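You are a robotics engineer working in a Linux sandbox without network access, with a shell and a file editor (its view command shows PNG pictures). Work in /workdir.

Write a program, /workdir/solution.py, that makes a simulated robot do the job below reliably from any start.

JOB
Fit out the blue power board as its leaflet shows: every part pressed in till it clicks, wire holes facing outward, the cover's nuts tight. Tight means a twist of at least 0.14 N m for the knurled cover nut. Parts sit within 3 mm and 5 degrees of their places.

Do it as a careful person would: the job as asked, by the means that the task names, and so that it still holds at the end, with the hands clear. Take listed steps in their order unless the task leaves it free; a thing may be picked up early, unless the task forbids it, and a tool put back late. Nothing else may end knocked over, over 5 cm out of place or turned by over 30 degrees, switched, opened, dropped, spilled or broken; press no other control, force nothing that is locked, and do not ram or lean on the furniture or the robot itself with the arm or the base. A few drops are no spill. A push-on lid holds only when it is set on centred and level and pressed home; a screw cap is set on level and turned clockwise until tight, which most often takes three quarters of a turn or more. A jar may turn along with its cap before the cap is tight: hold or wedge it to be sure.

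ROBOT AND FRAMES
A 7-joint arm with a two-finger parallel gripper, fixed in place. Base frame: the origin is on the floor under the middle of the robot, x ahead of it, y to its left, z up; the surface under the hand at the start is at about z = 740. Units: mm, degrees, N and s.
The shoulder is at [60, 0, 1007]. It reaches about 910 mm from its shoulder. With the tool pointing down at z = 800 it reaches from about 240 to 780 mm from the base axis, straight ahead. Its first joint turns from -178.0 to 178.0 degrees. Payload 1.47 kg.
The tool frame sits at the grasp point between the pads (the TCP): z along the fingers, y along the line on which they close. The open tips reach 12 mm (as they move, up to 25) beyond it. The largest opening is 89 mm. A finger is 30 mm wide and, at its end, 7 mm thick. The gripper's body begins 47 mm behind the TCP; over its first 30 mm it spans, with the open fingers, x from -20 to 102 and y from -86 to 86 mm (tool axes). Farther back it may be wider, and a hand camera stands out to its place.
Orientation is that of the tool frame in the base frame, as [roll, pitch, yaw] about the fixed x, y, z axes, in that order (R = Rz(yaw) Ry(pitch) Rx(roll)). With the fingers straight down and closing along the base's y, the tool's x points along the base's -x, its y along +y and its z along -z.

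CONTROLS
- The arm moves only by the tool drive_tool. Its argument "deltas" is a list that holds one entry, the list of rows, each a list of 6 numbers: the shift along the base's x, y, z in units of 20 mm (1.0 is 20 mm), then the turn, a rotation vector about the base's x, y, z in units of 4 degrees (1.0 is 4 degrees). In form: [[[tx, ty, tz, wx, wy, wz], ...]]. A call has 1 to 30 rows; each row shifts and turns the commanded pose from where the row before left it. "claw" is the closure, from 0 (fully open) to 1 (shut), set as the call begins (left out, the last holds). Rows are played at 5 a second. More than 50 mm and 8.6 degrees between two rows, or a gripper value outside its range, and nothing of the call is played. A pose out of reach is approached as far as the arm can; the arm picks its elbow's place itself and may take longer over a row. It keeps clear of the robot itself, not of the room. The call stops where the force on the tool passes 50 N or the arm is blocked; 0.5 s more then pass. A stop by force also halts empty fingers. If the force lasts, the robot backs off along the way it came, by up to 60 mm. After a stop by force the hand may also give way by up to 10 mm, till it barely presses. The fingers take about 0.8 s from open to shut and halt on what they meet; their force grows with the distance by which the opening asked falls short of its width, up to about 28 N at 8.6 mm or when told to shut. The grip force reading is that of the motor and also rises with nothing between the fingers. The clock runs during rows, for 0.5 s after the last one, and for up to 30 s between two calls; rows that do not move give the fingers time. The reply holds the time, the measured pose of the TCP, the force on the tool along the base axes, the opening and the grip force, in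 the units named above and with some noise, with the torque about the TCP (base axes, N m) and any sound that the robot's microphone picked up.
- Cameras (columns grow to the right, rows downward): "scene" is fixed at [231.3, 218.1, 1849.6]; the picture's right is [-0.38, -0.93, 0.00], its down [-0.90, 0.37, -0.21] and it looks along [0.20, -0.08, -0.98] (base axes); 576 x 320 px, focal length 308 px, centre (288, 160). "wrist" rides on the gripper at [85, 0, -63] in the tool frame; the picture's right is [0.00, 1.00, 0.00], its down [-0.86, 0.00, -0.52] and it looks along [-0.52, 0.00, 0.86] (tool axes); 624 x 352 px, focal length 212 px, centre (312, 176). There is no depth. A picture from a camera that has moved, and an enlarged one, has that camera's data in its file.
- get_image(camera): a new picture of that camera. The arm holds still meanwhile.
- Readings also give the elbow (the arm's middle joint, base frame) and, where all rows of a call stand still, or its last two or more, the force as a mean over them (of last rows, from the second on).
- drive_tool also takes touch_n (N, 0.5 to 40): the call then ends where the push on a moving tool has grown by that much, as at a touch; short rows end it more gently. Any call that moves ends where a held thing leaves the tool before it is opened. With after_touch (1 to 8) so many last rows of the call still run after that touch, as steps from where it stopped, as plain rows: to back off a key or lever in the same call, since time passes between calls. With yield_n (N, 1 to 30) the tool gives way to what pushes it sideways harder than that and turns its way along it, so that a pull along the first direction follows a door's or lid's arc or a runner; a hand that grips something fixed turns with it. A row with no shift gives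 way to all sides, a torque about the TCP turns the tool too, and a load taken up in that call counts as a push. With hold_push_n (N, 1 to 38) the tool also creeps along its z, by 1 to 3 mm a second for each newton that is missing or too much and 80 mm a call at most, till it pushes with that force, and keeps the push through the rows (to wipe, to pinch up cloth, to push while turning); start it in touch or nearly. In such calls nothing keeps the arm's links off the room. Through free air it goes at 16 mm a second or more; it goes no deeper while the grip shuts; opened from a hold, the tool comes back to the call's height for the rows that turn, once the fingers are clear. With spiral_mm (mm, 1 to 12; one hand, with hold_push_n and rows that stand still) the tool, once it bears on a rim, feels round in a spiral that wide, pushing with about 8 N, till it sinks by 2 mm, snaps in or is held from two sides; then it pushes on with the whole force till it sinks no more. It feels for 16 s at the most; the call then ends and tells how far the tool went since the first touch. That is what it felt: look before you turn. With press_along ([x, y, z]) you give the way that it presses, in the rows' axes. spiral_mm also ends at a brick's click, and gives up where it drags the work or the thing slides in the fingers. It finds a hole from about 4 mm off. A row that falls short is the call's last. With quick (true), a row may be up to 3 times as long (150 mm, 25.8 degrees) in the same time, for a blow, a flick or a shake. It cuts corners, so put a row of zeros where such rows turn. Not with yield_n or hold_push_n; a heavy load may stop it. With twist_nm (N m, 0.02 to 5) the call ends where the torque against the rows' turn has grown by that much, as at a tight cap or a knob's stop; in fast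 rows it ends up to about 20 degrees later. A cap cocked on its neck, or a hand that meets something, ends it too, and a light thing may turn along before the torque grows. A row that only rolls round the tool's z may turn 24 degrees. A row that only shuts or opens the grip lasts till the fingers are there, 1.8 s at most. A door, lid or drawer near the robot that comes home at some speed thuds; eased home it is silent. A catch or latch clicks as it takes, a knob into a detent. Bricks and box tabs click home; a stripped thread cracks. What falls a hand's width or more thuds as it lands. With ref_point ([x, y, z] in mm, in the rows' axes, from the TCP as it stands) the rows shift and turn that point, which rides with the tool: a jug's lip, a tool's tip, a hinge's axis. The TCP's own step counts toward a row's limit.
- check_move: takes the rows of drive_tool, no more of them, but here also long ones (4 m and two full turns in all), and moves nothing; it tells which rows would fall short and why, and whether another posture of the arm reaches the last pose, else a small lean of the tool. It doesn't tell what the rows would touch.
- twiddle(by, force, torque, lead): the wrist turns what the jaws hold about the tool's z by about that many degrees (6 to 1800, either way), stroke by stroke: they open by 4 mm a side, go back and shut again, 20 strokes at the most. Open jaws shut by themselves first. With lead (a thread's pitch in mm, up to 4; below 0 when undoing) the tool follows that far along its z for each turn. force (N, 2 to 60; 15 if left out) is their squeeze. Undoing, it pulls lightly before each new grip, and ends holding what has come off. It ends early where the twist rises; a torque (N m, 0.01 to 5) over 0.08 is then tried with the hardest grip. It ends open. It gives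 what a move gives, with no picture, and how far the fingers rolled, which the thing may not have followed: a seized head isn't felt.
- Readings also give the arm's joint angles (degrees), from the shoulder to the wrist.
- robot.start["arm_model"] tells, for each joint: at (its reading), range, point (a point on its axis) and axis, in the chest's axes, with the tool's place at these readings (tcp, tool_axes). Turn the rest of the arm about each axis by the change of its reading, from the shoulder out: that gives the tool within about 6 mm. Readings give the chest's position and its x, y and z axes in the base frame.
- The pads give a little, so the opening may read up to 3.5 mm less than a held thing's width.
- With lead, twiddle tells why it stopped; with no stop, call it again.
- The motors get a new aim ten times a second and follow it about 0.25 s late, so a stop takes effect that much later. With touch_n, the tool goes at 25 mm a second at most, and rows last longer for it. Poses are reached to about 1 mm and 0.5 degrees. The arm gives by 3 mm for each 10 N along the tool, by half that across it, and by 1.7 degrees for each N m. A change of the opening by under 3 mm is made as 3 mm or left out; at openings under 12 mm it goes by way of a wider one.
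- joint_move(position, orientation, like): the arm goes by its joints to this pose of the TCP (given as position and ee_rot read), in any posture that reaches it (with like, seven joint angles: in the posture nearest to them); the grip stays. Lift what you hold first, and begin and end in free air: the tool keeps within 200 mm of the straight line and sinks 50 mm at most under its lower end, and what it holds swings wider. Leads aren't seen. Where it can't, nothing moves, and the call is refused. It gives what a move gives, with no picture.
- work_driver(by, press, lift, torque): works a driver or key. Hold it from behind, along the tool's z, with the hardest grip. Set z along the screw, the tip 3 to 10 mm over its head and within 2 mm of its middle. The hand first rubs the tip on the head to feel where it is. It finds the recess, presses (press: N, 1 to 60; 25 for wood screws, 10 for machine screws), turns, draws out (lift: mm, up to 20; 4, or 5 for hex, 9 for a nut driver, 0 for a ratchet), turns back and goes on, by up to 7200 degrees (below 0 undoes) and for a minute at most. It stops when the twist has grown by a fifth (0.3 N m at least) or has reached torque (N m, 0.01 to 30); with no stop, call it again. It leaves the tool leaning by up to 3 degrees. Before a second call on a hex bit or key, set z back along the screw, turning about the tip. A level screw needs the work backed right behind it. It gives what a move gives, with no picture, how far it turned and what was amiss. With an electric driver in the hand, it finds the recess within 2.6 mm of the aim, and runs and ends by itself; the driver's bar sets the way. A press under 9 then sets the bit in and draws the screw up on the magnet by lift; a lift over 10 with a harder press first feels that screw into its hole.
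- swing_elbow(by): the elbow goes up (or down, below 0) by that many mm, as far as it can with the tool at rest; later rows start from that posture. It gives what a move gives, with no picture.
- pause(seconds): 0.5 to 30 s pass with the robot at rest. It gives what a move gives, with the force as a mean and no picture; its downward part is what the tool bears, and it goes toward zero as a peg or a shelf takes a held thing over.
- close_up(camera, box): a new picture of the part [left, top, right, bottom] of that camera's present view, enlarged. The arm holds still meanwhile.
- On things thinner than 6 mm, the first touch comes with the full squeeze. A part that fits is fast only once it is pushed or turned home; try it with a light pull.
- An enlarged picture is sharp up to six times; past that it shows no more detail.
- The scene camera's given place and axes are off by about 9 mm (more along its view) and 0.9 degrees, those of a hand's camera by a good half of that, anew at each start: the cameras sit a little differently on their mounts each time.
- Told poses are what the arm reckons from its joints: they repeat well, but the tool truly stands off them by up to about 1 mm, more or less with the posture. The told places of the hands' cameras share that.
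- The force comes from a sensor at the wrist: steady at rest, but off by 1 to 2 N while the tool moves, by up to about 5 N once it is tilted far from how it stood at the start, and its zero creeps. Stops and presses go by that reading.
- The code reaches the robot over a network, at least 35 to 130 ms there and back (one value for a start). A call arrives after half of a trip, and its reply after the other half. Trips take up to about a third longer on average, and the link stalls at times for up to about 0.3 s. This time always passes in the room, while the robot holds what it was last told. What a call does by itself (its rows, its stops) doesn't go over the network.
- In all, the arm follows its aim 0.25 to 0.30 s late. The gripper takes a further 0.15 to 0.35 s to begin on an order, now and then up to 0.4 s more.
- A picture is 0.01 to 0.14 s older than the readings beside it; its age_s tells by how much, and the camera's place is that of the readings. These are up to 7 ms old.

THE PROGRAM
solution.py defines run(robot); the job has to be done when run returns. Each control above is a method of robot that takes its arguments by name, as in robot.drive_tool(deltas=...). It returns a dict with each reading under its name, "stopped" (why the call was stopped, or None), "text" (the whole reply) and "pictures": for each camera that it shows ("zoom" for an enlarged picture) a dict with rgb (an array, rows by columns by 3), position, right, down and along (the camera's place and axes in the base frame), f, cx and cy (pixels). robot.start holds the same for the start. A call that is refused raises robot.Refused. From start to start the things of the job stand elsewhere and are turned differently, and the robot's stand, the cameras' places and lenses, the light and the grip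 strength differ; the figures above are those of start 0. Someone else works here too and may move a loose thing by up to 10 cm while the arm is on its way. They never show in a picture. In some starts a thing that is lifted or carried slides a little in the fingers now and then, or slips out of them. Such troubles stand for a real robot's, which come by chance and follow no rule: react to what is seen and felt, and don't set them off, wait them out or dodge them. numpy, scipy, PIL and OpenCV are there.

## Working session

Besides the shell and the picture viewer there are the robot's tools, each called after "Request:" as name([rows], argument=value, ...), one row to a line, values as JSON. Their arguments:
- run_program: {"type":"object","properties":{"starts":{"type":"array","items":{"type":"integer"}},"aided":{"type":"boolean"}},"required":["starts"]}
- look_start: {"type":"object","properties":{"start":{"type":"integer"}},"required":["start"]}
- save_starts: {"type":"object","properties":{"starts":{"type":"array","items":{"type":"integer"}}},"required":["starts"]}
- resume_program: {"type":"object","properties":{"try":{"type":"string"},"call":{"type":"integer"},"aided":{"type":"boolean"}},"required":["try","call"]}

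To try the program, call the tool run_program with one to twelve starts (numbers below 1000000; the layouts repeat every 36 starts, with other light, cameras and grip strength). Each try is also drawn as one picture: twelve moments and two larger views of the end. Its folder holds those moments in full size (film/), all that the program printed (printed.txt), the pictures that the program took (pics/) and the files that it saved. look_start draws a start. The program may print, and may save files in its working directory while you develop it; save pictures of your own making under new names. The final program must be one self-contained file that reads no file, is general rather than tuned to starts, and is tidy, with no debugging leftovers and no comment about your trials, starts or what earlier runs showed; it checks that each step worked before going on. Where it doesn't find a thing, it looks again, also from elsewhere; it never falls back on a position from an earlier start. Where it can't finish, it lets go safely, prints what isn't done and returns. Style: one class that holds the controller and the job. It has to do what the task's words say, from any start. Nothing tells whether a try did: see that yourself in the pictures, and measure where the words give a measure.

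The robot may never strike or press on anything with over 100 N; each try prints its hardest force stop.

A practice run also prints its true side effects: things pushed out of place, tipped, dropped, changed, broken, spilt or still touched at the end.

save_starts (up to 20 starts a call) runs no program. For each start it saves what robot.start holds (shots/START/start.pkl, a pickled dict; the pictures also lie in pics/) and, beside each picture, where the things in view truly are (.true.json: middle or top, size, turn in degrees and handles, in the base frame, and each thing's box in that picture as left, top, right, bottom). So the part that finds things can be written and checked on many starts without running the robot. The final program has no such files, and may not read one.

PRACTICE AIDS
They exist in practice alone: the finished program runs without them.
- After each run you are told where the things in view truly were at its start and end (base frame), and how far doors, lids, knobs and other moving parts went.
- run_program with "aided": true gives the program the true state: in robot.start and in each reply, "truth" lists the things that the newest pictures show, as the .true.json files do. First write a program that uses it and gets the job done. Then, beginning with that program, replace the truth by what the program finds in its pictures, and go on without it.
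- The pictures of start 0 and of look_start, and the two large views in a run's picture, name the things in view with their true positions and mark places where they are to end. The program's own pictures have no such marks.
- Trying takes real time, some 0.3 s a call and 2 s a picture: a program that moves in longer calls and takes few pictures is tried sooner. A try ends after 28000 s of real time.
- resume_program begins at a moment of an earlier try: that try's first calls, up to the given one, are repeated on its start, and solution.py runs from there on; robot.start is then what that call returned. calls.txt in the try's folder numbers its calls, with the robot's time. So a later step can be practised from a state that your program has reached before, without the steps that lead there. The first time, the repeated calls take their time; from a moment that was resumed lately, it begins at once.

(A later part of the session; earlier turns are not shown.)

```bash
cd /workdir; cat dev/src/h_plan*
```

```text
# ---------------------------------------------------------------- what stands in the way

def skin(shape):
    """Points all over a shape, with the space about its pins and the lead-ins of its sockets."""
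    if not hasattr(shape, "skin"):
        boxes = shape.boxes.copy()
        boxes[:, 1, 2] = np.maximum(boxes[:, 1, 2], 0)
        if hasattr(shape, "plate"):
            boxes[:, 0, 2] = boxes[:, 1, 2] = boxes[:, 1, 2] + 1.5 * (boxes[:, 1, 2] > 10)
        shape.skin = np.vstack([box_points(box, 0.7) for box in boxes])
    return shape.skin


def widened(heights, reach):
    return cv2.dilate(heights, cv2.getStructuringElement(cv2.MORPH_ELLIPSE, (2 * reach + 1,) * 2))


def footprint(things, margin):
    """Where these things stand, in cells of 4 mm."""
    mask = np.zeros((EXTENT / 4).astype(int), np.uint8)
    for thing in things:
        mask[cells(mask, carry(thing.frame, skin(thing.shape)))] = 1
    return widened(mask, margin // 4) > 0


def strangers(heights, things):
    """What of the carved heights is no known thing's fringe. What has no back to be seen is the
    leaflet, which leans away, or a wall; the rest is low kit."""
    solid = (heights > 0) & ~footprint(things, 8) & (bulky(heights) | ~footprint(things, 16))
    solid = ndimage.binary_opening(solid, np.ones((3, 3)))
    closed = ndimage.binary_closing(np.pad(solid, 4, mode="edge"), np.ones((7, 7)))[4:-4, 4:-4]
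    behind = np.cumsum(np.logical_and.accumulate(closed[::-1], 0)[::-1], 0)
    beside = np.logical_and.accumulate(closed[:, ::-1], 1)[:, ::-1] & (table_grid(4, 0)[..., 1] > 450)
    heights = np.where(behind, 8 + 8.5 * behind, np.minimum(heights, 36) * solid)
    return np.where(beside, 600, heights).astype(np.float32)


def make_terrain(things, foreign):
    """Heights above the table: as they are, and widened for fingers, hand and arm to keep away by."""
    grid = table_grid(4, TABLE)
    before = (grid[..., 0] < 290) & (np.abs(grid[..., 1]) < 450) & bulky(foreign)
    fine = np.roll(np.kron(foreign * ~before, np.ones((4, 4), np.float32)), (-2, -2), (0, 1))
    for thing in things:
        points = carry(thing.frame, skin(thing.shape))
        np.maximum.at(fine, cells(fine, points), (points[:, 2] - TABLE).astype(np.float32))
    coarse = widened(fine, 2)[::4, ::4].copy()
    return Record(fine=fine, snug=widened(fine, 1), roomy=widened(fine, 4), wide=widened(coarse, 4),
                  arm=widened(coarse, 15), room=4 * ndimage.distance_transform_edt((coarse == 0) & ~before),
                  inland=4 * ndimage.distance_transform_edt(foreign == 0))


def clearance(heights, points):
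    """How high the lowest of these points (the last axis but one) is above a map of heights."""
    return (points[..., 2] - TABLE - heights[cells(heights, points)]).min(-1)


def hand_room(terrain, tools, openings, fingers="snug"):
    """How high the hand is above what is under it, at any of these openings."""
    room = np.inf
    for opening in openings:
        tips, rest = hand_points(round(opening))
        room = np.minimum(room, clearance(getattr(terrain, fingers), carry(tools, tips)))
    return np.minimum(room, clearance(terrain.roomy, carry(tools, rest)) - 3)


def reachable(arm, terrain, tools):
    """The postures for these tool poses, and which of them the arm can take clear of everything."""
    joints, good = postures(arm, tools)
    return joints, good & (arm_room(arm, terrain, joints) > 0)


def arm_room(arm, terrain, joints):
    points = forward(arm, joints)[1]
    forearm = points[:, 5, None] + np.linspace(0, 1, 5)[:, None] * (points[:, 3] - points[:, 5])[:, None]
    return clearance(terrain.arm, forearm) - 60


# ---------------------------------------------------------------- grasps

FIT, STAND, LAY, FETCH = range(4)
STEEPEST, PAD = 66, 15.0


def bearing_spots(shape, frame, closing):
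    """Points of a part's body that the pads may bear on, and the width of a patch of them all."""
    low, high = shape.body
    way = closing @ frame[:3, :3]
    if shape.radial and abs(way[2]) < 0.5:
        return np.linspace(Z * low[2], Z * high[2], 25), high[2] - low[2]
    across = np.argmax(np.abs(way))
    steps = (np.mgrid[:9, :9].reshape(2, -1).T - 4) / 9 * (0.5 if across == 2 else 1)
    spots = np.insert(steps, across, 0, 1) * (high - low)
    return spots + (low + high) / 2, np.sqrt(np.prod(np.delete(np.ptp(spots, axis=0), across))) * 9 / 8


def jaw_options(part):
    """Ways to close the jaws on a part: the direction, the part's pose once they have squared it,
    the corners that they have to span, and a cost."""
    shape, frame = part.shape, part.frame
    body, middle = box_corners(shape.body), carry(frame, shape.body.mean(0))
    if shape.radial:
        level = unit(np.cross(frame[:3, 2], Z + 0.001 * X))
        for angle in range(0, 180, 15):
            closing = turn(frame[:3, 2] * angle) @ level
            if abs(closing[2]) < 0.55:
                yield closing, frame, shape.hulls[0], 3 * abs(closing[2])
    for k in (2,) if shape.radial else (1,) if shape is COVER else (0, 1, 2):
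        axis, corners, cost = frame[:3, k], shape.corners if k == 2 else body, 5.0 * (k == 2)
        slope = abs(90 - angle_between(axis, Z))
        if 3 < slope < 42:
            yield axis, frame, corners, cost + slope / 25
        for skew in (0, -14, 14, -28, 28)[:1 if shape is COVER else 5] * bool(slope < (52 if shape is FUSE else 25)):
            closing = turn(Z * skew) @ unit(axis * (1, 1, 0))
            spin = aligning(axis, closing)
            yield (closing, pose(middle - spin @ middle, spin) @ frame, corners,
                   cost + (slope > 3) * (0.5 + slope / 30) + abs(skew) / 6)


def grasp_rotations(closing, axis):
    """The tool's rotations with its jaws along closing, and the way up between its pads."""
    up = unit(Z - closing * closing[2])
    side = np.cross(closing, up)
    along = np.degrees(np.arctan2(axis @ side, axis @ up))
    backs = [np.cos(a) * up + np.sin(a) * side for a in np.radians(np.r_[-65:66:5, along])]
    return up, side, np.array([np.c_[np.cross(back, jaws), jaws, -back] for back in backs
                               if angle_between(back, Z) < STEEPEST for jaws in (closing, -closing)])


@lru_cache(maxsize=256)
def hand_corners(opening):
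    return np.vstack([box_corners(box) for box in list(hand_boxes(opening)) + HAND_REAR])


def resting_ways(shape, held, width):
    """How a part can be put down from these holds, which differ by shifts only: the purpose, the side
    that is then up, their costs, and from which of them the hand gets it near enough to the table."""
    sides = [X, -X, unit(X - Z), unit(-X - Z)] if shape is FUSE else [X, -X, Y, -Y]
    if shape.radial:
        sides = [unit(-held[0, 2, :3] * (1, 1, 0) + 1e-6 * X)]
    corners = hand_corners(round(width))
    for purpose, up in [(STAND, Z)] + [(LAY, side) for side in sides] + [(FETCH, -Z)]:
        way = held[0, :3, :3] @ up
        tilt = angle_between(way, -Z)
        if tilt < 56 and abs(way[1]) < 0.3:
            room = (corners @ way - 4 * (corners[:, 2] < -20)).min() - held[:, :3, 3] @ way - (shape.corners @ up).min()
            fall = np.maximum(0, (1.2 if shape is not FUSE else -5.5 if purpose == STAND else 0) - room)
            cost = 4.5 * purpose + max(0, tilt - 30) / 12 + fall / 2 + (-0.9 < up[2] < 0)
            yield purpose, up, cost, fall < (11 if purpose == LAY else 0.5)


def fitting(shape, held, width):
    """From which holds a part can be pressed in from above."""
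    tips = carry(inverse(held), [(side * PAD, 0, tip_of(width)) for side in (-1, 1)])
    return (angle_between(held[..., :3, 2], -Z) < 13) & (tips[..., 2].min(-1) > (2.5 if shape.pins else 1.8))


def grasps_of(part, arm, terrain):
    """The ways to take a part that seem clear of the terrain, in bundles that differ by shifts only."""
    shape = part.shape
    for closing, squared, corners, cost in jaw_options(part):
        reach = carry(part.frame, corners) @ closing
        width, centre = np.ptp(carry(squared, corners) @ closing), carry(squared, shape.body.mean(0))
        centre = centre + closing * ((reach.min() + reach.max()) / 2 - centre @ closing)
        spots, patch = bearing_spots(shape, squared, closing)
        spots, tip = carry(squared, spots), tip_of(width)
        up, side, rotations = grasp_rotations(closing, squared[:3, 2])
        within_reach = reachable(arm, terrain, pose(centre - rotations[:, :, 2] * tip, rotations))[1]
        top, depths = (spots @ up).max(), np.array([4.5, 7.5, 10, 13, 17, 21.0])
        offsets = np.arange(-16, 16.1, 2)
        for rotation in rotations[within_reach]:
            drop = PAD * abs(rotation[:, 0] @ up)
            deepest = pose(centre + offsets[:, None] * side + up * (top - depths[-1] + drop - centre @ up)
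                           - rotation[:, 2] * tip, rotation)
            for play, fingers, dear in ((10, "roomy", 0), (9, "snug", 0.8), (4.5, "snug", 2.0)):
                opening = np.ptp(reach) + play
                lift = (0.6 - hand_room(terrain, deepest, (width, opening), fingers)) / up[2]
                lifts = np.maximum(lift[:, None], depths[-1] - depths)
                tools = shifted(deepest[:, None], lifts[..., None] * up)
                local = (spots - tools[..., None, :3, 3]) @ rotation
                inset = 2.5 if len(spots) == 25 else 0
                borne = (np.abs(local[..., 0]) < PAD - inset) & (local[..., 2] < tip - 0.3 - inset * drop / PAD)
                size = patch * borne.mean(-1) ** (1 if inset else 0.5)
                aside = np.abs(np.sum(borne * (local[..., 0] - local[..., 0].mean(-1, keepdims=True)), -1)
                               / np.maximum(borne.sum(-1), 1))
                costs = (cost + dear + 14 / np.maximum(size, 0.1) + 0.08 * aside + 0.02 * np.abs(local[..., 0].mean(-1))
                         + 0.5 * (lift[:, None] > lifts - 0.1) + max(0, angle_between(rotation[:, 2], -Z) - 58) / 8)
                fresh = np.diff(lifts, prepend=99) < -0.5
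                good = (size > 3.2) & fresh & (local[..., 2].min(-1) > tip - 36)
                if good.any():
                    yield Record(tools=tools[good], costs=costs[good], squared=squared, width=width, opening=opening,
                                 up=up, fingers=fingers)
                if lift.min() < 1:
                    break


def seats_of(part, board):
    """The poses in which a part is fitted."""
    yaws = range(0, 360, 30 if part.shape is NUT else part.shape.alike)
    return np.array([board.frame @ part.seat @ flat_pose(0, 0, 0, yaw) for yaw in yaws])


def pockets_of(fixtures, terrain):
    """Poses of a fuse over the free pockets that are long enough to stand it in; the trays' come first."""
    board, tray = fixtures[:2]
    places = [(tray, (*POCKETS[poles], POCKET_TOP)) for poles in (4, 5, 6)]
    places += [(board, TERMINAL_SEATS[poles]) for poles in (4, 5, 6)]
    frames = [fixture.frame @ flat_pose(*place, yaw) for fixture, place in places for yaw in (90, -90)]
    return np.array([frame for frame in frames if clearance(terrain.roomy, carry(frame, box_points(
        block(0, 0, 2.5, 2.5, 28, 30), 3))) > 0]).reshape(-1, 4, 4)


def cheapest(arm, terrain, joints, tools, costs, count=150):
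    """The index of the tool pose that costs least, the way there included, among those within reach."""
    order = np.argsort(costs)
    for first in range(0, min(len(order), 6 * count), count):
        batch = order[first:first + count]
        there, good = reachable(arm, terrain, np.concatenate([tools[batch], shifted(tools[batch], Z * 60)]))
        good = good.reshape(2, -1).all(0)
        if good.any():
            total = costs[batch] + np.abs(there[:len(batch)] - joints).max(1) / 120 + strain(arm, there[:len(batch)])
            return batch[np.argmin(np.where(good, total, np.inf))]
    return None


def strain(arm, joints):
    """A cost for postures near the ends of the joints' ranges."""
    return np.maximum(0, 1 - np.minimum(joints - arm.limits[:, 0], arm.limits[:, 1] - joints).min(1) / 20)


def seat_for(scene, part, held, width):
    """The pose in which to fit a part that is held so, or None."""
    if not fitting(part.shape, held, width):
        return None
    frames = seats_of(part, scene.fixtures[0])
    tools = frames @ inverse(held)
    good = hand_room(scene.terrain, tools, (width, width + 5)) > (0.8 if part.shape.pins else -6)
    costs = 1.0 * (hand_room(scene.terrain, tools, (width, width + 6), "roomy") < 1)
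    best = cheapest(scene.arm, scene.terrain, scene.joints, tools[good], costs[good])
    return None if best is None else frames[good][best]


def pocket_for(scene, held, width):
    """The pose in which to let a held fuse go over a pocket, as low as the hand allows, or None."""
    frames = pockets_of(scene.fixtures, scene.terrain)
    lift = np.maximum(-1.0, 1.5 - hand_room(scene.terrain, frames @ inverse(held), (width, width + 8)))
    frames = shifted(frames, lift[:, None] * Z)[lift < 5]
    costs = 0.3 * lift[lift < 5] + 0.25 * np.arange(len(frames))
    best = cheapest(scene.arm, scene.terrain, scene.joints, frames @ inverse(held), costs)
    return None if best is None else frames[best]


def free_spots(scene, count=24):
    """Places on the bare table with room about them, each with a cost; near ones are better."""
    grid, terrain = table_grid(4, TABLE), scene.terrain
    costs = np.maximum(0, 105 - terrain.room) / 25 + np.maximum(0, 130 - terrain.inland) / 50 + 99 * (terrain.room < 36)
    costs += np.abs(length(grid[..., :2]) - 470) / 60
    for end in (scene.fixtures[0].frame, forward(scene.arm, scene.joints[None])[0][0]):
        costs += length(grid[..., :2] - end[:2, 3]) / 350
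    spots = []
    for _ in range(count):
        best = np.unravel_index(np.argmin(costs), costs.shape)
        spots.append((grid[best].astype(float), costs[best]))
        costs[length(grid - grid[best]) < 45] = 999
    return [spot for spot in spots if spot[1] < 99]


def next_grasps(shape, frames, up, tilt):
    """For a part at rest with this side up: tool poses, so far off the vertical, that would right it."""
    centres, tools = carry(frames, shape.body.mean(0)), []
    for way in [Z] if abs(up[2]) < 0.8 else [X, -X, Y, -Y]:
        outward = unit(frames[:, :3, :3] @ way * (1, 1, 0))
        back, jaws = np.sin(np.radians(tilt)) * outward + np.cos(np.radians(tilt)) * Z, np.cross(outward, Z)
        tools.append(pose(centres + back * 22 + Z * 14, np.stack([np.cross(back, jaws), jaws, -back], -1)))
    return np.stack(tools, 1)


def place_for(scene, shape, held, width, up):
    """The pose in which to set a held part down on the table with this side up, or None."""
    terrain = scene.terrain
    rest = pose(Z * -(shape.corners @ up).min(), aligning(up, Z) if up[2] > -0.99 else turn(X * 180))
    rest[:2, 3] -= carry(rest, shape.middle)[:2]
    places = [(flat_pose(*spot, yaw) @ rest, cost) for spot, cost in free_spots(scene) for yaw in range(0, 360, 20)]
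    if not places:
        return None
    frames, costs = map(np.array, zip(*places))
    lift = np.maximum(0, -hand_room(terrain, frames @ inverse(held), (width, width + 10), "roomy"))
    lift += 99 * (clearance(terrain.wide, carry(frames, skin(shape)[::len(skin(shape)) // 200])) < -0.5)
    good = lift < min(lift.min(), 13) + 0.5
    frames, costs = shifted(frames, lift[:, None] * Z)[good], costs[good]
    if up[2] < 0.5 and good.any():
        strains = 0
        for tilt in (52, 66):
            ahead = next_grasps(shape, frames, up, tilt)
            joints, fine = reachable(scene.arm, terrain, ahead.reshape(-1, 4, 4))
            fine &= hand_room(terrain, ahead.reshape(-1, 4, 4), (width + 10,), "roomy") > 0
            strains = strains + np.where(fine, 3 * strain(scene.arm, joints), 8).reshape(ahead.shape[:2])
        costs += strains.min(1)
    best = cheapest(scene.arm, terrain, scene.joints, frames @ inverse(held), costs)
    return None if best is None else frames[best]


def choose_grasp(scene, part, to_fit=True):
    """The grasp that brings a part nearest to being fitted, or None."""
    shape, choices = part.shape, []
    for bundle in grasps_of(part, scene.arm, scene.terrain):
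        held = inverse(bundle.tools) @ bundle.squared
        costs = bundle.costs + sum(3.0 for failed in part.failed if gap(failed, bundle.tools[0])[1] < 25)
        ways = list(resting_ways(shape, held, bundle.width))
        ways.append((FIT, Z, angle_between(held[0, :3, 2], -Z) / 3, fitting(shape, held, bundle.width) & to_fit))
        for purpose, _, cost, good in ways:
            total = costs + cost + 3 * part.aims.count(purpose)
            best = np.flatnonzero(good)[np.argsort(total[good])][:30 if purpose == FIT else 3]
            choices += [(total[k], purpose, bundle, bundle.tools[k], held[k]) for k in best]
    for cost, purpose, bundle, tool, held in sorted(choices, key=lambda choice: choice[0])[:1500]:
        path = shifted(tool, np.array([0, 6, 12, 24, 40])[:, None] * bundle.up)
        if (hand_room(scene.terrain, path, (bundle.opening,), bundle.fingers).min() < 0
                or purpose == FIT and seat_for(scene, part, held, bundle.width) is None
                or purpose == STAND and shape is FUSE and pocket_for(scene, held, bundle.width) is None):
            continue
        if reachable(scene.arm, scene.terrain, path[::4])[1].all():
            return Record(tool=tool, held=held, purpose=purpose, cost=cost, width=bundle.width, opening=bundle.opening,
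                          up=bundle.up)
    return None


def on_support(shape, frame, terrain):
    """A pose that was seen to sink into the table or a tray's floor, raised onto it."""
    corners = carry(frame, np.vstack(shape.hulls + [shape.corners[shape.corners[:, 2] < 0]]))
    floor = TABLE + np.minimum(-widened(-terrain.fine, 3)[cells(terrain.fine, corners)], TRAY_TOP)
    return shifted(frame, Z * max(0, (floor - corners[:, 2]).max()))


# ---------------------------------------------------------------- viewpoints and routes

def in_the_open(terrain, tools, opening, load=None):
    """How high the hand, and the points of what it carries, are above all that is near them."""
    points = hand_points(round(opening))[1][::2]
    points = np.vstack([points, hand_corners(round(opening))] + ([] if load is None else [load]))
    return clearance(terrain.wide, carry(tools, points))


def viewpoints(scene, mount, point, radius, distance, count):
    """Tool poses from which the camera sees a ball about a point from different sides."""
    ways = np.array([turn(Z * azimuth) @ turn(Y * polar)[:, 2] for polar in (12, 32, 46) for azimuth in range(0, 360, 30)])
    spans = np.arange(radius, distance, 3.0)
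    hidden_by = -clearance(scene.terrain.snug, point + spans[:, None] * ways[:, None])
    tools, looks, costs = [], [], []
    for way, blocked in zip(ways, hidden_by):
        for yaw in (0, 60, -60, 120, -120, 180):
            for far in (1, 1.3):
                tool = viewing_pose(mount, point + way * distance * far, point, bearing_of(point) + yaw)
                x, y, z = carry(inverse(tool @ mount), point)
                eyes = carry(inverse(tool), point + 0.8 * radius * sphere_points(12))
                if abs(x) < 0.75 * z and -0.6 * z < y < 0.3 * z and not hidden(eyes, mount[:3, 3], hand_boxes(88.8)).any():
                    tools.append(tool), looks.append(way)
                    costs.append(np.clip(blocked + 3, 0, 9) / 3 + 3 * (far - 1) + abs(x / z) / 2)
    tools, looks, costs = map(np.array, (tools, looks, costs))
    joints, good = reachable(scene.arm, scene.terrain, tools)
    good &= in_the_open(scene.terrain, tools, 88.8) > 25
    chosen, last, spread = [], scene.joints, np.full(len(tools), 48.0)
    for _ in range(count * good.any()):
        total = costs + strain(scene.arm, joints) + np.abs(joints - last).max(1) / 130 - spread / 12
        best = np.argmin(np.where(good, total - (not chosen) * (looks[:, 2] < 0.9), np.inf))
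        chosen.append(tools[best])
        last, spread = joints[best], np.minimum(spread, angle_between(looks, looks[best]))
    return chosen


def way_out(scene, tool, opening, load, height):
    """Tool poses that lead up to a height and then away from tall things, ending in the open."""
    above = shifted(tool, Z * max(0, TABLE + height - carry(tool, np.vstack([hand_corners(round(opening)), load]))[:, 2].min()))
    inward = unit((np.array([430, 0, 0]) - above[:3, 3]) * (1, 1, 0))
    tries = shifted(above, np.array([inward * far + Z * up for far in (0, 25, 50, 90, 140) for up in (0, 30)]))
    room = np.minimum(in_the_open(scene.terrain, tries, opening, load) - 15, 0) - 99 * ~reachable(scene.arm, scene.terrain, tries)[1]
    return [above, tries[np.argmax(room)]]


def route_to(scene, target, opening, load):
    """Postures that lead from the arm's present one to a pose in the open, clear of everything."""
    arm, last, best = scene.arm, postures(scene.arm, target[None])[0][0], (-np.inf, None)
    ends = forward(arm, np.array([scene.joints, last]))[0][:, :3, 3]
    for inward, up in ((0, 0), (40, 50), (100, 120), (170, 220)):
        stops = [bent_to(arm, joints, end * np.r_[[max(1 - inward / length(end[:2]), min(1, 380 / length(end[:2])))] * 2, 1] + Z * up)
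                 for joints, end in zip((scene.joints, last), ends)] * bool(up)
        route = [scene.joints]
        for stop in stops + [last]:
            route += joint_route(arm, route[-1], stop)
        path = np.vstack([np.linspace(a, b, int(np.abs(b - a).max() / 4) + 2) for a, b in zip(route, route[1:])])
        room = min(in_the_open(scene.terrain, forward(arm, path)[0], opening, load).min(), arm_room(arm, scene.terrain, path).min() + 20)
        best = max(best, (room, route[1:]), key=lambda pair: pair[0])
        if room > 10:
            break
    return best[1]
```

```bash
cd /workdir; cat dev/src/g_world* dev/src/g_x_match*; cat dev/debug.py dev/tools.py
```

```text
# ---------------------------------------------------------------- the table seen from above

CORNER, EXTENT = np.array([100.0, -720.0]), np.array([900.0, 1500.0])


def table_grid(cell, z):
    x, y = np.meshgrid(*[a + np.arange(0, b, cell) for a, b in zip(CORNER, EXTENT)], indexing="ij")
    return np.stack([x, y, np.full(x.shape, z)], -1).astype(np.float32)


def cells(heights, points):
    """The cells of a map of the table that these points lie over."""
    scale = heights.shape[0] / EXTENT[0]
    return tuple(np.clip(((points[..., k] - CORNER[k]) * scale + 0.5).astype(np.int32), 0, heights.shape[k] - 1)
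                 for k in range(2))


def mosaic(views, feature, cell, z):
    """The mean over the views of a feature's image on the level z, and how many views see each cell."""
    grid, total, count = table_grid(cell, z), None, 0
    for view in views:
        pixels, depth = project(view, grid)
        seen = (depth > 20) & ((pixels > 2) & (pixels < view.size - 3)).all(-1) & (sample(open_mask(view).astype(np.uint8), pixels) > 0)
        rows, columns = np.flatnonzero(seen.any(1)), np.flatnonzero(seen.any(0))
        image = np.atleast_3d(feature(view).astype(np.float32))
        total = np.zeros(grid.shape[:2] + image.shape[2:], np.float32) if total is None else total
        if seen.any():
            window = np.s_[rows[0]:rows[-1] + 1, columns[0]:columns[-1] + 1]
            values = [sample(image[..., k], pixels[window]) for k in range(image.shape[2])]
            total[window] += np.dstack(values) * seen[window][..., None]
        count = count + seen
    return total / np.maximum(count, 1).astype(np.float32)[..., None], count


def rectangles(image, cell, size, count):
    """The best places for a rectangle that is higher in this map than what lies around it."""
    side = int(length(image.shape)) | 1
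    best, found = np.full(image.shape, -9, np.float32), []
    yaws = np.zeros(image.shape)
    inner = np.round(np.array(size) / cell / 2).astype(int) * 2 - 1
    outer = inner + 2 * int(round(9 / cell)) + 2
    for yaw in range(0, 180, 2):
        spin = turn(Z * -yaw)[:2, :2]
        warp = np.c_[spin, side // 2 - spin @ image.shape / 2]
        turned = cv2.warpAffine(image.T, warp, (side, side), borderMode=cv2.BORDER_REPLICATE)
        sums = [cv2.boxFilter(turned, -1, (int(a), int(b)), normalize=False) for a, b in (inner, inner + 2, outer)]
        score = sums[0] / inner.prod() - (sums[2] - sums[1]) / (outer.prod() - (inner + 2).prod())
        score = cv2.warpAffine(score, warp, image.shape, flags=cv2.INTER_LINEAR | cv2.WARP_INVERSE_MAP).T
        yaws[score > best], best = yaw, np.maximum(best, score)
    for _ in range(count):
        i, j = np.unravel_index(np.argmax(best), best.shape)
        found.append((best[i, j], flat_pose(*(CORNER + np.array([i, j]) * cell), TABLE, yaws[i, j])))
        best[max(0, i - int(50 / cell)):i + int(50 / cell), max(0, j - int(50 / cell)):j + int(50 / cell)] = -9
    return found


def views_of(views, point, count, margin=15):
    """Those views that show a point best: near, and from different sides."""
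    showing = [view for view in views if in_sight(view, point[None], margin)[0]]
    showing.sort(key=lambda view: project(view, point)[1] / view.f * (2 - unit(view.camera[:3, 3] - point)[2]))
    return showing[:count]


FLAT = (9, 9, 1, 0.5, 0.5, 9)


def likely_shifts(views, shape, frame, radius, count):
    """Tries all level shifts of a pose up to radius, and returns the poses that meet the most edges."""
    line = np.linspace(-radius, radius, 29)
    shifts, total = np.stack(np.meshgrid(line, line, [0.0], indexing="ij"), -1).reshape(-1, 3), 0
    for view in views:
        index, points, _ = seen_edges(shape, carry(inverse(frame), view.camera[:3, 3]))
        points = carry(frame, points)
        good = np.flatnonzero(in_sight(view, points))
        good = good[::len(good) // 400 + 1]
        pixels, depth = project(view, points[good] + shifts[:, None])
        way = unit(project(view, points[good] + shape.tangent[index[good]] @ frame[:3, :3].T)[0] - project(view, points[good])[0])
        ridge, direction = ridges(view)
        blur = max(0.7, 0.5 * (line[1] - line[0]) * view.f / np.median(depth)) if len(good) else 1
        field = np.dstack([ridge * np.cos(direction), ridge * np.sin(direction)])
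        field = sample(cv2.GaussianBlur(field, (0, 0), blur), pixels)
        total = total + np.sum(field * np.c_[way[:, 1] ** 2 - way[:, 0] ** 2, -2 * way[:, 0] * way[:, 1]], (1, 2))
    total = total.reshape(len(line), -1)
    tops = np.where(total >= ndimage.maximum_filter(total, 3), total, -np.inf).ravel()
    return shifted(frame, shifts[np.argsort(-tops)[:count]])


def fit_fixture(views, shape, frame, radius=14, spread=FLAT):
    """Fits the board or a tray near a pose: the best pose, and the share of its edges that show."""
    fits = [fit_shape(views, shape, start, (2, 1.5, 1.2, 1, 0.7, 0.5), spread, slack=0.7)
            for start in [frame, *likely_shifts(views, shape, frame, radius, 4)]]
    frame, drift = max(fits, key=lambda fit: edge_support(views, shape, *fit)[0])
    return frame, edge_support(views, shape, frame, drift)[1]


def find_fixture(views, filled, cell, shape):
    """The pose of the board or of a tray, or None; filled is the map of what isn't bare table."""
    best, least = None, 0.3
    for contrast, guess in rectangles(filled, cell, shape.size, 4):
        near = views_of(views, guess[:3, 3], 4, -30)
        for yaw in (0, 180) * bool(near and contrast > 0.6):
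            rough, _ = fit_shape(near, shape.plate, guess @ flat_pose(0, 0, 0, yaw), (8, 6, 4, 3, 2), FLAT)
            frame, share = fit_fixture(near, shape, rough, 10)
            if share > least:
                best, least = frame, share
    return best


def find_cover(views):
    """The cover's pose on the table, which looks a little warmer through it, or None."""
    maps, _ = mosaic(views, lambda view: np.dstack([view.tinge @ (1, -1) * view.bare, view.bare]), 3, TABLE + 9)
    clear = cv2.erode((maps[..., 1] > 0.9).astype(np.uint8), np.ones((3, 3), np.uint8))
    contrast, frame = rectangles((maps[..., 0] * clear).astype(np.float32), 3, (194, 36), 1)[0]
    return frame if contrast > 0.03 else None


def carve(views):
    """Heights above the table, in cells of 4 mm, of all that is neither bare table nor a known thing."""
    for view in views:
        known = (view.backdrop > 0) & ((view.backdrop != tone_of(None)) | (length(view.chroma) < 0.45))
        view.clear = cv2.morphologyEx((view.bare | known).astype(np.uint8), cv2.MORPH_OPEN, np.ones((5, 5), np.uint8))
    levels = (2, 10, 20, 30, 45, 65, 100, 150, 500)
    heights = solid = None
    for level, above in zip(levels, levels[1:]):
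        share, count = mosaic(views, lambda view: view.clear, 4, TABLE + level)
        closed = share[..., 0] * count < 0.5
        if heights is None:
            heights, solid, doubtful = np.zeros(closed.shape, np.float32), closed, share[..., 0] < 0.95
        solid = solid & closed
        heights[solid | closed & doubtful & (count > 0) & (level <= 30)] = above
    return heights


def bulky(heights):
    """Where a map of heights shows something far larger than any part."""
    labels, _ = ndimage.label(ndimage.binary_opening(heights > 0, np.ones((3, 3))))
    return (np.bincount(labels.ravel()) * 16 > 6000)[labels] & (labels > 0)


def peaks(image, shunned, least):
    """The highest places of a map with cells of 2 mm, as (value, point)."""
    smooth = cv2.GaussianBlur(image, (0, 0), 2)
    tops = (smooth >= ndimage.maximum_filter(smooth, 7)) & (image > least) & ~shunned
    found = [(image[i, j], np.r_[CORNER + np.array([i, j]) * 2, TABLE + 8]) for i, j in np.argwhere(tops)]
    return sorted(found, key=lambda peak: -peak[0])


def signs_of(view, colour):
    """Where a part of this colour may be. On a backdrop like it, its sharp edges and bright marks tell."""
    masked = view.backdrop == tone_of(colour)
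    if not masked.any():
        return likeness(view, colour)
    strange = cv2.erode(masked.astype(np.uint8), np.ones((9, 9), np.uint8)) > 0
    bright = strange & (view.colour[..., 0] > 2 * np.median(view.colour[masked][:, 0]) + 10)
    sharp = strange & (ridges(view)[0] > 0.6) & (cv2.dilate(view.explained, np.ones((5, 5), np.uint8)) == 0)
    marks = cv2.GaussianBlur((sharp + 3.0 * bright).astype(np.float32), (0, 0), 6)
    return np.where(masked, 0.75 * marks / (marks + 0.08), likeness(view, colour))


def add_changes(view, old):
    """Marks where a view differs from an older one from the same place."""
    pixels = np.mgrid[:view.size[1], :view.size[0]][::-1].transpose(1, 2, 0)
    before = np.log(sample(old.soft, project(old, on_level(view, pixels, TABLE + 10))[0]) + 10)
    now, near = np.log(view.soft + 10), np.ones((5, 5), np.uint8)
    now -= np.median(now - before, (0, 1))
    changed = np.maximum(now - cv2.dilate(before, near), cv2.erode(before, near) - now).max(2) > 0.16
    view.changed = cv2.morphologyEx(changed.astype(np.uint8), cv2.MORPH_CLOSE, np.ones((9, 9), np.uint8))


def new_signs_of(view, colour):
    """Where something of this colour has come to lie since the older view."""
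    return view.changed * np.minimum(1, 2 * likeness(view, colour))


def plausible(found):
    """Whether a match is good enough; on a backdrop of the part's own colour only edges tell."""
    vivid = found.fill > 0.62 and tone_of(found.colour) != tone_of(None)
    return found.score > 25 and found.fill > 0.38 and found.share > (0.2 if vivid else 0.3 if 0.62 < found.fill < 0.9 else 0.38)


def take_stock(views, missing, known, signs_in, least, shunned, ground):
    """Looks for the missing parts where their signs pass least, away from the known ones, and gives
    each that it finds its pose. Two maps tell where not to look, and how high a part may lie."""
    colours = sorted({part.colour for part in missing})
    maps, _ = mosaic(views, lambda view: np.dstack([signs_in(view, colour) for colour in colours]), 2, TABLE + 8)
    maps = cv2.GaussianBlur(maps, (0, 0), 1.6).reshape(maps.shape)
    taken, scores, matches = [(part.shape, part.frame) for part in known], [], []
    for value, spot in peaks(maps.max(2), np.kron(shunned, np.ones((2, 2), bool)), least)[:10 + 3 * len(missing)]:
        near = views_of(views, spot + Z * 14, 4)
        spot[2] += min(50, ground[cells(ground, spot)])
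        signs = dict(zip(colours, maps[tuple(((spot[:2] - CORNER) / 2).astype(int))]))
        kinds = {(id(part.shape), part.colour): part for part in missing if signs[part.colour] > 0.6 * value
                 and all(length(spot[:2] - place[:2]) > 15 for place in part.refuted)}
        if not near or not kinds or any(within(shape, frame, spot, 5) for shape, frame in taken):
            continue
        tried = {kind: match_part(near, part.shape, part.colour, spot,
                                  (spot[2] - TABLE) / 4 + 2 + part.shape.radius * (0.3 if value > 0.85 else 0.6), False) for kind, part in kinds.items()}
        best = max(tried.values(), key=lambda found: found.score)
        if best.fill > 0.3:
            best = max(best, match_part(near, best.shape, best.colour, carry(best.frame, best.shape.middle), 4), key=lambda found: found.score)
        tried[id(best.shape), best.colour] = best
        if not plausible(best) or any(within(shape, frame, carry(best.frame, best.shape.middle), 2) for shape, frame in taken):
            continue
        taken.append((best.shape, best.frame))
        shade = shade_of(near, best)
        row = [tried.get((id(part.shape), part.colour)) for part in missing]
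        scores.append([0 if found is None or found.score < 0.6 * best.score else
                       found.score * np.exp(-(colour_gap(shade, found.colour) / 0.3) ** 2) for found in row])
        matches.append(row)
    for i, j in zip(*linear_sum_assignment(np.reshape(scores, (-1, len(missing))), maximize=True)):
        if scores[i][j] > 5:
            missing[j].frame = matches[i][j].frame


def within(shape, frame, point, margin):
    local = carry(inverse(frame), point)
    return bool((local > shape.corners.min(0) - margin).all() and (local < shape.corners.max(0) + margin).all())


# ---------------------------------------------------------------- a close look at things

def same_place(fixture, frame):
    """Whether a new pose of the board or a tray is the old one; a tray's is taken either way round."""
    off, turned = gap(fixture.frame, frame)
    return off < 5 and min(turned, 180 - turned) < 3


def still_there(views, part, frame):
    near = views_of(views, carry(frame, part.shape.middle) + Z * 14, 4)
    if not near:
        return False
    found = refine(near, part.shape, part.colour, frame, spread=(3, 3, 1, 3, 3, 3))
    return plausible(found) and gap(found.frame, frame)[0] < 5


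def leaning(frame):
    """Whether the buzzer leans on the table, on its rim and both pins."""
    return 20 < angle_between(frame[:3, 2], Z) < 38 and frame[2, 3] < TABLE + 7.5


def match_closely(views, part, spot):
    """A part's pose near a spot, or None."""
    shape = part.shape
    found = max(refine(views, shape, part.colour, part.frame), match_part(views, shape, part.colour, spot, 11),
                key=lambda found: found.score)
    found = best_turn(views, found)
    found = refine(views, shape, part.colour, found.frame, 1.2)
    if shape is BUZZER and leaning(found.frame):
        axis = found.frame[:3, 2]
        pins = unit(np.cross(axis, Z))
        found.frame = pose(found.frame[:3, 3], np.c_[pins, np.cross(axis, pins), axis])
    return found if found.share > 0.3 and found.fill > 0.4 and found.score > 20 else None


def true_identity(views, part, found, others):
    """Which of the parts that look alike a found one is, and its match as that one."""
    best = part, found
    if any(part.shape is shape for shape in TERMINALS.values()):
        for other in others:
            more = (other.shape.body[1, 0] - part.shape.body[1, 0]) * (other.colour == part.colour)
            for way in (-1, 1) * bool(1 < abs(more) < 6):
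                rival = refine(views, other.shape, other.colour, found.frame @ pose(X * way * more))
                if rival.score > best[1].score + 8:
                    best = other, rival
        return best
    shade = shade_of(views, found)
    alike = [other for other in others if other.shape is part.shape]
    return min(alike, key=lambda other: colour_gap(shade, other.colour) - 0.15 * (other is part)), found


def match_cover(views, frame):
    """The cover's pose on the table, or None."""
    fits = [fit_shape(views, COVER, frame @ flat_pose(x, y, 0, yaw), (4, 3, 2, 1.2, 0.8), (5, 5, 0.3, 0.2, 0.2, 5))
            for x, y, yaw in ((0, 0, 0), (4, 0, 0), (-4, 0, 0), (0, 3, 0), (0, -3, 0), (0, 0, 3), (0, 0, -3))]
    frame, drift = max(fits, key=lambda fit: edge_support(views, COVER, *fit)[0])
    share = edge_support(views, COVER, frame, drift)[1]
    return Record(frame=frame, share=share) if share > 0.15 else None


def last_change(view, part):
    """The level shift and turn of a part that a view from the grasp's posture shows; None if it is gone."""
    shape, middle = part.shape, carry(part.frame, part.shape.middle)
    frame, _ = fit_shape([view], shape, part.frame, (2.5, 1.6, 1, 0.7, 0.5), (1.5, 1.5, 0.3, 0.7, 0.7, 2))
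    if shape is COVER:
        return np.eye(4) if edge_support([view], shape, frame)[1] > 0.1 else None
    found = rate([view], shape, part.colour, frame, np.zeros((1, 3)))
    way = (carry(frame, shape.middle) - middle) * (1, 1, 0)
    if found.share < 0.2 or 0 < found.fill < 0.35 or length(way) > 3.5:
        return None
    spin = turn(Z * turn_vector(frame[:3, :3] @ part.frame[:3, :3].T)[2] * (not shape.radial))
    return pose(middle + way - spin @ middle, spin)


def match_held(views, shape, held):
    """A held part's pose in the tool's frame, and the share of its edges that show."""
    tool, fits = views[0].tool, []
    down = -tool[2, :3] * (1, 0, 1)
    spread = (0.8 + 2 * abs(down[0]) + 2 * (shape is COVER), 0.4, 2.5, 1.5, 6, 1.5)
    pivot = Z * (carry(held, shape.middle)[2])
    for slide in (0, 2.5, 5, 8):
        for tilt in (0, -3, 3) if shape is COVER else (0, -9, 9):
            start = tool @ pose(pivot + down * slide, turn(Y * tilt)) @ pose(-pivot) @ held
            frame, _ = fit_shape(views, shape, start, (2, 1.4, 1, 0.7, 0.5, 0.4), spread, tool[:3, :3], 0.05)
            score, share = edge_support(views, shape, frame)
            off, turned = gap(frame, tool @ held)
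            fits.append((score - 0.4 * off - 0.2 * turned, inverse(tool) @ frame, share))
    return max(fits, key=lambda fit: fit[0])[1:]


def match_seated(view, shape, seat):
    """A part's pose against its seat, or None if it isn't in it."""
    fits = [fit_shape([view], shape, shifted(seat, Z * up), (2, 1.5, 1, 0.7, 0.5), (0.3, 0.3, 4, 2, 2, 2))[0] for up in (0, 3, 6)]
    frame = max(fits, key=lambda frame: edge_support([view], shape, frame)[0])
    return inverse(seat) @ frame if edge_support([view], shape, frame)[1] > 0.25 else None




import pickle,time
np.set_printoptions(suppress=True,precision=1,linewidth=200)
def draw(view,shape,frame,img=None,color=(255,0,255)):
    if img is None: img=(255*(view.rgb/255.)**(1/1.4)).astype(np.uint8)
    idx,p,c=seen_edges(shape,carry(inverse(frame),view.camera[:3,3])); P=carry(frame,p); sc=view.screens; view.screens=[]; g=in_sight(view,P); view.screens=sc
    T=shape.tangent[idx]@frame[:3,:3].T*shape.span[idx,None]*.18
    for a,b in zip(project(view,(P-T)[g])[0],project(view,(P+T)[g])[0]):
        cv2.line(img,tuple((a*16).astype(int).tolist()),tuple((b*16).astype(int).tolist()),color,1,cv2.LINE_AA,4)
    return img
D=Record(n=0,s=None,t=time.time(),calls=0)
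def pack(v): return dict(png=cv2.imencode('.jpg',v.rgb[...,::-1],[1,96])[1],tool=v.tool,camera=v.camera,f=v.f,centre=v.centre,opening=v.opening)
def keep(tag,views,draws,**more):
    D.n+=1; ims=[]
    for v in views[:3]:
        im=None
        for sh,f in draws:
            if f is not None: im=draw(v,sh,f,im)
        ims.append(v.rgb if im is None else im)
    cv2.imwrite(f'x{D.n:03d}_{tag}.jpg',np.hstack(ims)[...,::-1])
    pickle.dump(dict(views=[pack(v) for v in views],things={t.name:t.frame for t in D.s.things()},cast=D.s.cast,part=D.part,**more),open(f'x{D.n:03d}_{tag}.pkl','wb')); return f'x{D.n:03d}'
def fmt(x):
    if isinstance(x,(float,np.floating)): return f'{x:.2f}'.rstrip('0').rstrip('.')
    if isinstance(x,(list,tuple,np.ndarray)): return '['+' '.join(fmt(round(float(y),1) if isinstance(x,np.ndarray) and np.ndim(y)==0 else y) for y in x)+']'
    return str(x)
def log(*a): print(f"[{D.calls} {D.s.reply['clock']:.0f}s {time.time()-D.t:.0f}]",*map(fmt,a),flush=True)
def spy(name):
    def deco(after):
        old=globals()[name]
        def new(*a,**k):
            r=old(*a,**k); after(r,*a,**k); return r
        globals()[name]=new
    return deco
def rel(a,b): return a[:3,3]-b[:3,3],turn_vector(a[:3,:3]@b[:3,:3].T)
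@spy('match_closely')
def _(r,views,part,spot):
    n=keep('insp',views,[(part.shape,r and r.frame)],prior=part.frame,name=part.name,got=r and r.frame)
    if r: log(n,'insp',part.name,carry(r.frame,part.shape.middle),'up',r.frame[2,:3].round(2).tolist(),'low',carry(r.frame,part.shape.corners)[:,2].min()-740,'sc',r.score,r.share,r.fill,'lead',D.lead,'shade',shade_of(views,r).round(2).tolist())
    else: log(n,'insp NONE',part.name,spot)
@spy('best_turn')
def _(r,*a): D.lead=r.lead
@spy('match_cover')
def _(r,views,frame): log(keep('cover',views,[(COVER,r and r.frame)],prior=frame),'cover',r and (r.frame[:3,3],yaw_of(r.frame),r.share))
@spy('last_change')
def _(r,view,part):
    f=part.frame if r is None else r@part.frame; log(keep('last',[view],[(part.shape,f)],prior=part.frame,name=part.name),'last',*(['NONE'] if r is None else rel(f,part.frame)),edge_support([view],part.shape,f)[1])
@spy('match_held')
def _(r,views,shape,held): log(keep('held',views,[(shape,views[0].tool@r[0])],prior=held,got=r[0]),'held',*rel(r[0],held),r[1])
@spy('match_seated')
def _(r,view,shape,seat): log(keep('seated',[view],[(shape,None if r is None else seat@r)],seat=seat),'seated',*(['NONE'] if r is None else rel(r,np.eye(4))))
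@spy('choose_grasp')
def _(g,scene,part,*a): log('grasp',part.name,g and ('FSLK'[g.purpose],round(g.cost,1),'tilt',round(angle_between(g.tool[:3,2],-Z)),'w',round(g.width,1),round(g.opening,1),'jaws',(g.held[1,:3]).round(1).tolist()))
@spy('fit_mount')
def _(r,views,told): log('mount',*rel(r[0],told),r[1])
class Counted:
    def __init__(s,r): s.r=r; s.start=r.start; s.Refused=r.Refused
    def __getattr__(s,n):
        def f(**k):
            D.calls+=1
            try: r=getattr(s.r,n)(**k)
            except s.r.Refused as e: log('REFUSED',n,str(e)[:150]); raise
            h=[l for l in r['text'].split('\n') if l.startswith('heard')]; st=r.get('stopped')
            if (h and 'snap' not in h[0]) or st and 'changed by as much' not in st or n=='twiddle': log('  !',n,h,st and st[:110],r.get('position'),r.get('fingers rolled',''),r.get('ft_torque') if n=='twiddle' else '')
            if 'truth' in r: D.truth=r['truth']
            return r
        return f
class Debug(BoardFitter):
    def __init__(s,r): D.s=s; D.part=None; super().__init__(Counted(r))
    def advance(s,part):
        D.part=part.name; log('==',part.name,part.rounds)
        pickle.dump(dict(calls=D.calls,told=s.told,start=D.start,mount=s.mount,q=s.mount_quality,cast=s.cast,foreign=s.foreign.astype(np.uint16),stale=s.stale,frames={t.name:t.frame for t in s.fixtures+s.parts},fitted=[p.name for p in s.parts if p.fitted]),open(f's{D.calls:04d}.pkl','wb'))
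        try: return super().advance(part)
        except (Trouble,s.robot.Refused): raise
        except Exception:
            import traceback; print('BUG',traceback.format_exc()[-900:]); part.rounds+=4; raise Trouble('bug')
    def find_parts(s,views,older):
        before={p.name:p.frame for p in s.parts}; super().find_parts(views,older); D.n+=1
        pickle.dump(dict(views=[pack(v) for v in views],before=before,things={t.name:t.frame for t in s.things()},cast=s.cast,fitted=[p.name for p in s.parts if p.fitted]),open(f'x{D.n:03d}_survey.pkl','wb'))
        log(f'x{D.n:03d} survey missing',[t.name for t in s.fixtures+s.parts if t.frame is None],'new',[(p.name,p.frame[:3,3].round().tolist()) for p in s.parts if p.frame is not None and not p.fitted and p.frame is not before[p.name] and D.n>1])
    def see_board(s,view):
        b=s.board.frame; f=None
        try: f=super().see_board(view); return f
        finally: log(keep('board',[view],[(BOARD,b if f is None else f)],prior=b),'board',*(['NONE'] if f is None else rel(f,b)),edge_support([view],BOARD,b if f is None else f)[1])
    def touch(s,target,*a):
        r=super().touch(target,*a); log('  touch',r,s.tool[:3,3]-target[:3,3],s.force); return r
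    def push(s,height,rim,limit):
        L=[]
        def h():
            v=height(); t=f'{v:.1f}:{s.force[2]:.0f}'
            if not L or L[-1]!=t: L.append(t)
            return v
        r=super().push(h,rim,limit); log('  push',' '.join(L),'SNAP' if r else 'no snap',round(height(),1),s.force); return r
    def grip(s,o):
        super().grip(o)
        if o==0: log('  shut',s.opening,s.force)
    def let_go(s,p): log('  let go',(s.tool@s.hold.frame)[:3,3],'tilt',angle_between(s.tool[:3,2],-Z)); super().let_go(p)
def run(robot):
    if RESUME:
        d=pickle.load(open(RESUME,'rb')); st=d.get('start') or pickle.load(open('/workdir/shots/0/start.pkl','rb'))
        robot.start={**robot.start,**{k:st[k] for k in ('pictures','arm_model','chest position','chest axes')}}
    D.start={k:robot.start[k] for k in ('arm_model','chest position','chest axes')}; D.start['pictures']=dict(wrist={**robot.start['pictures']['wrist'],'rgb':np.broadcast_to(np.uint8(0),robot.start['pictures']['wrist']['rgb'].shape)[...,:1]})
    s=CLASS(robot)
    if RESUME:
        s.mount,s.mount_quality,s.cast,s.foreign,s.stale=d['mount'],d['q'],d['cast'],d['foreign'].astype(np.float32),d['stale']; D.calls=d['calls']
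        s.told=d.get('told',s.told)
        for t in s.fixtures+s.parts: t.frame=d['frames'][t.name]
        for p in s.parts: p.fitted=p.name in d['fitted']
    s.fit_out()
    print(' \n'*1200)
RESUME=None
GO_ON=True
CLASS=Debug
import sys,pickle,glob,os,time; sys.path.insert(0,'/workdir/dev')
from lib import *
np.set_printoptions(suppress=True,precision=2,linewidth=170)
def draw(view,shape,frame,img=None,color=(255,0,255),up=1,gain=1.6,hand=True):
    if img is None:
        img=(255*(view.rgb/255.)**(1/gain)).astype(np.uint8); img=cv2.resize(img,None,fx=up,fy=up,interpolation=cv2.INTER_CUBIC)
    idx,p,c=seen_edges(shape,carry(inverse(frame),view.camera[:3,3])); P=carry(frame,p); g=in_sight(view,P,hand=hand)
    T=shape.tangent[idx]@frame[:3,:3].T*shape.span[idx,None]*.22
    for a,b in zip(project(view,(P-T)[g])[0],project(view,(P+T)[g])[0]):
        cv2.line(img,tuple((((a+.5)*up-.5)*16).astype(int).tolist()),tuple((((b+.5)*up-.5)*16).astype(int).tolist()),color,1,cv2.LINE_AA,4)
    return img
def grid(imgs,out,cols=3,scale=1,labels=None):
    h=max(i.shape[0] for i in imgs); w=max(i.shape[1] for i in imgs)
    M=np.zeros((h*((len(imgs)+cols-1)//cols),w*cols,3),np.uint8)
    for k,i in enumerate(imgs):
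        i=np.ascontiguousarray(i)
        if labels: cv2.putText(i,str(labels[k]),(3,14),cv2.FONT_HERSHEY_SIMPLEX,.45,(255,255,0),1,cv2.LINE_AA)
        M[k//cols*h:k//cols*h+i.shape[0],k%cols*w:k%cols*w+i.shape[1]]=i
    if scale!=1: M=cv2.resize(M,None,fx=scale,fy=scale,interpolation=cv2.INTER_AREA)
    cv2.imwrite(out,M[...,::-1])
def fitdims(groups,builder,P,free,reaches=(3,2,1.5,1,.7,.5,.4,.4),mount=None,fitmount=False,slack=.5,spread=(9,9,9,9,9,9),hand=True):
    """groups: list of dict(views,frame,arg); P dict of params (updated)"""
    for reach in reaches:
        nv=sum(len(g['views']) for g in groups); n0=len(free)+6; n=n0+6*len(groups)+3*nv
        H=np.zeros((n,n)); b=np.zeros(n); k=n0+6*len(groups); tot=[]
        H[np.arange(len(free)),np.arange(len(free))]+=1/1.**2
        H[len(free):n0,len(free):n0]+=np.eye(6)*(.01 if fitmount else 1e9)
        for gi,g in enumerate(groups):
            sh=builder(P,*g.get('arg',())); g.setdefault('drift',np.zeros((len(g['views']),3))); g.setdefault('f0',g['frame'])
            D=[]
            for f in free:
                s2=builder({**P,f:P[f]+1e-4},*g.get('arg',())); D.append((s2.points+unit(s2.n1+s2.n2)*s2.fillet[:,None]-sh.points-unit(sh.n1+sh.n2)*sh.fillet[:,None])/1e-4 if len(s2.points)==len(sh.points) else 0*sh.points)
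            D=np.array(D).reshape(len(free),len(sh.points),3)
            o=n0+6*gi; pr=1/np.square(np.array(g.get('spread',spread),float)); H[o:o+6,o:o+6]+=np.diag(pr)
            b[o:o+6]-=pr*np.r_[g['frame'][:3,3]-g['f0'][:3,3],turn_vector(g['frame'][:3,:3]@g['f0'][:3,:3].T)]
            for vi,v in enumerate(g['views']):
                if mount is not None: v.camera=v.tool@mount
                fd=find_edges(v,sh,shifted(g['frame'],g['drift'][vi]),reach,hand=hand)
                J=np.zeros((len(fd.index),n)); J[:,:len(free)]=np.einsum('fnk,nk->nf',D[:,fd.index],fd.across@g['frame'][:3,:3])
                J[:,len(free):n0]=-levers(fd,v.camera[:3,3])@np.kron(np.eye(2),v.tool[:3,:3])
                J[:,o:o+6]=levers(fd,g['frame'][:3,3]); J[:,k:k+3]=fd.across
                w=edge_weights(fd,sh,reach); H+=(J.T*w)@J; b+=(J.T*w)@fd.offset
                sl=g.get('slack',slack); H[k:k+3,k:k+3]+=np.eye(3)/sl**2; b[k:k+3]-=g['drift'][vi]/sl**2; k+=3; tot+=list(fd.offset[fd.strength>.3])
        x=np.linalg.solve(H,b); k=n0+6*len(groups)
        for i,f in enumerate(free): P[f]+=x[i]
        if mount is not None: mount=moved(mount,x[len(free):n0])
        for gi,g in enumerate(groups):
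            g['frame']=moved(g['frame'],x[n0+6*gi:n0+6*gi+6]); m=len(g['views']); g['drift']+=x[k:k+3*m].reshape(-1,3); k+=3*m
    print('med res',np.median(np.abs(tot)).round(3),{f:round(float(P[f]),2) for f in free})
    return mount
MOUNT = pose((85.49, 0, -63.24), np.c_[Y, (-0.8556, 0, -0.5177), (-0.5177, 0, 0.8556)])
def load(path,mount,opening=88.8):
    p=pickle.load(open(path,'rb'))['pic']; return make_view(p,opening,camera_pose(p)@inverse(MOUNT),mount)
def unpack(p):
    v=make_view(dict(rgb=cv2.imdecode(p['png'],1),f=p['f'],cx=p['centre'][0]+.5,cy=p['centre'][1]+.5),p['opening'],p['tool'],inverse(p['tool'])@p['camera']); return v
def survey(k):
    d=pickle.load(open(sorted(glob.glob(f'/workdir/runs/*_start{k}/survey.pkl'))[-1],'rb')); d['views']=[unpack(p) for p in d['views']]; d['calib']=[unpack(p) for p in d.get('calib',[])]; return Record(**d)
def gam(i,g=1.6): return (255*(np.clip(i,0,255)/255.)**(1/g)).astype(np.uint8)
def rec(run,n):
    f=sorted(glob.glob(f'/workdir/runs/{run}*/x{n:03d}_*.pkl'))[0]; d=pickle.load(open(f,'rb')); V=[]
    for p in d['views']:
        v=make_view(dict(rgb=cv2.imdecode(p['png'],1)[...,::-1],f=p['f'],cx=p['centre'][0]+.5,cy=p['centre'][1]+.5),p['opening'],p['tool'],inverse(p['tool'])@p['camera'])
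        V.append(add_colours(v,*d['cast']))
    d['views']=V; return Record(**d)
def crop(v,pt,r,size=200,img=None):
    px,dp=project(v,np.asarray(pt,float)); z=size/2/(r*v.f/dp); M=np.c_[np.eye(2)*z,size/2-z*px]
    return cv2.warpAffine(gam(v.rgb,1.3) if img is None else img,M,(size,size),flags=cv2.INTER_CUBIC)
```

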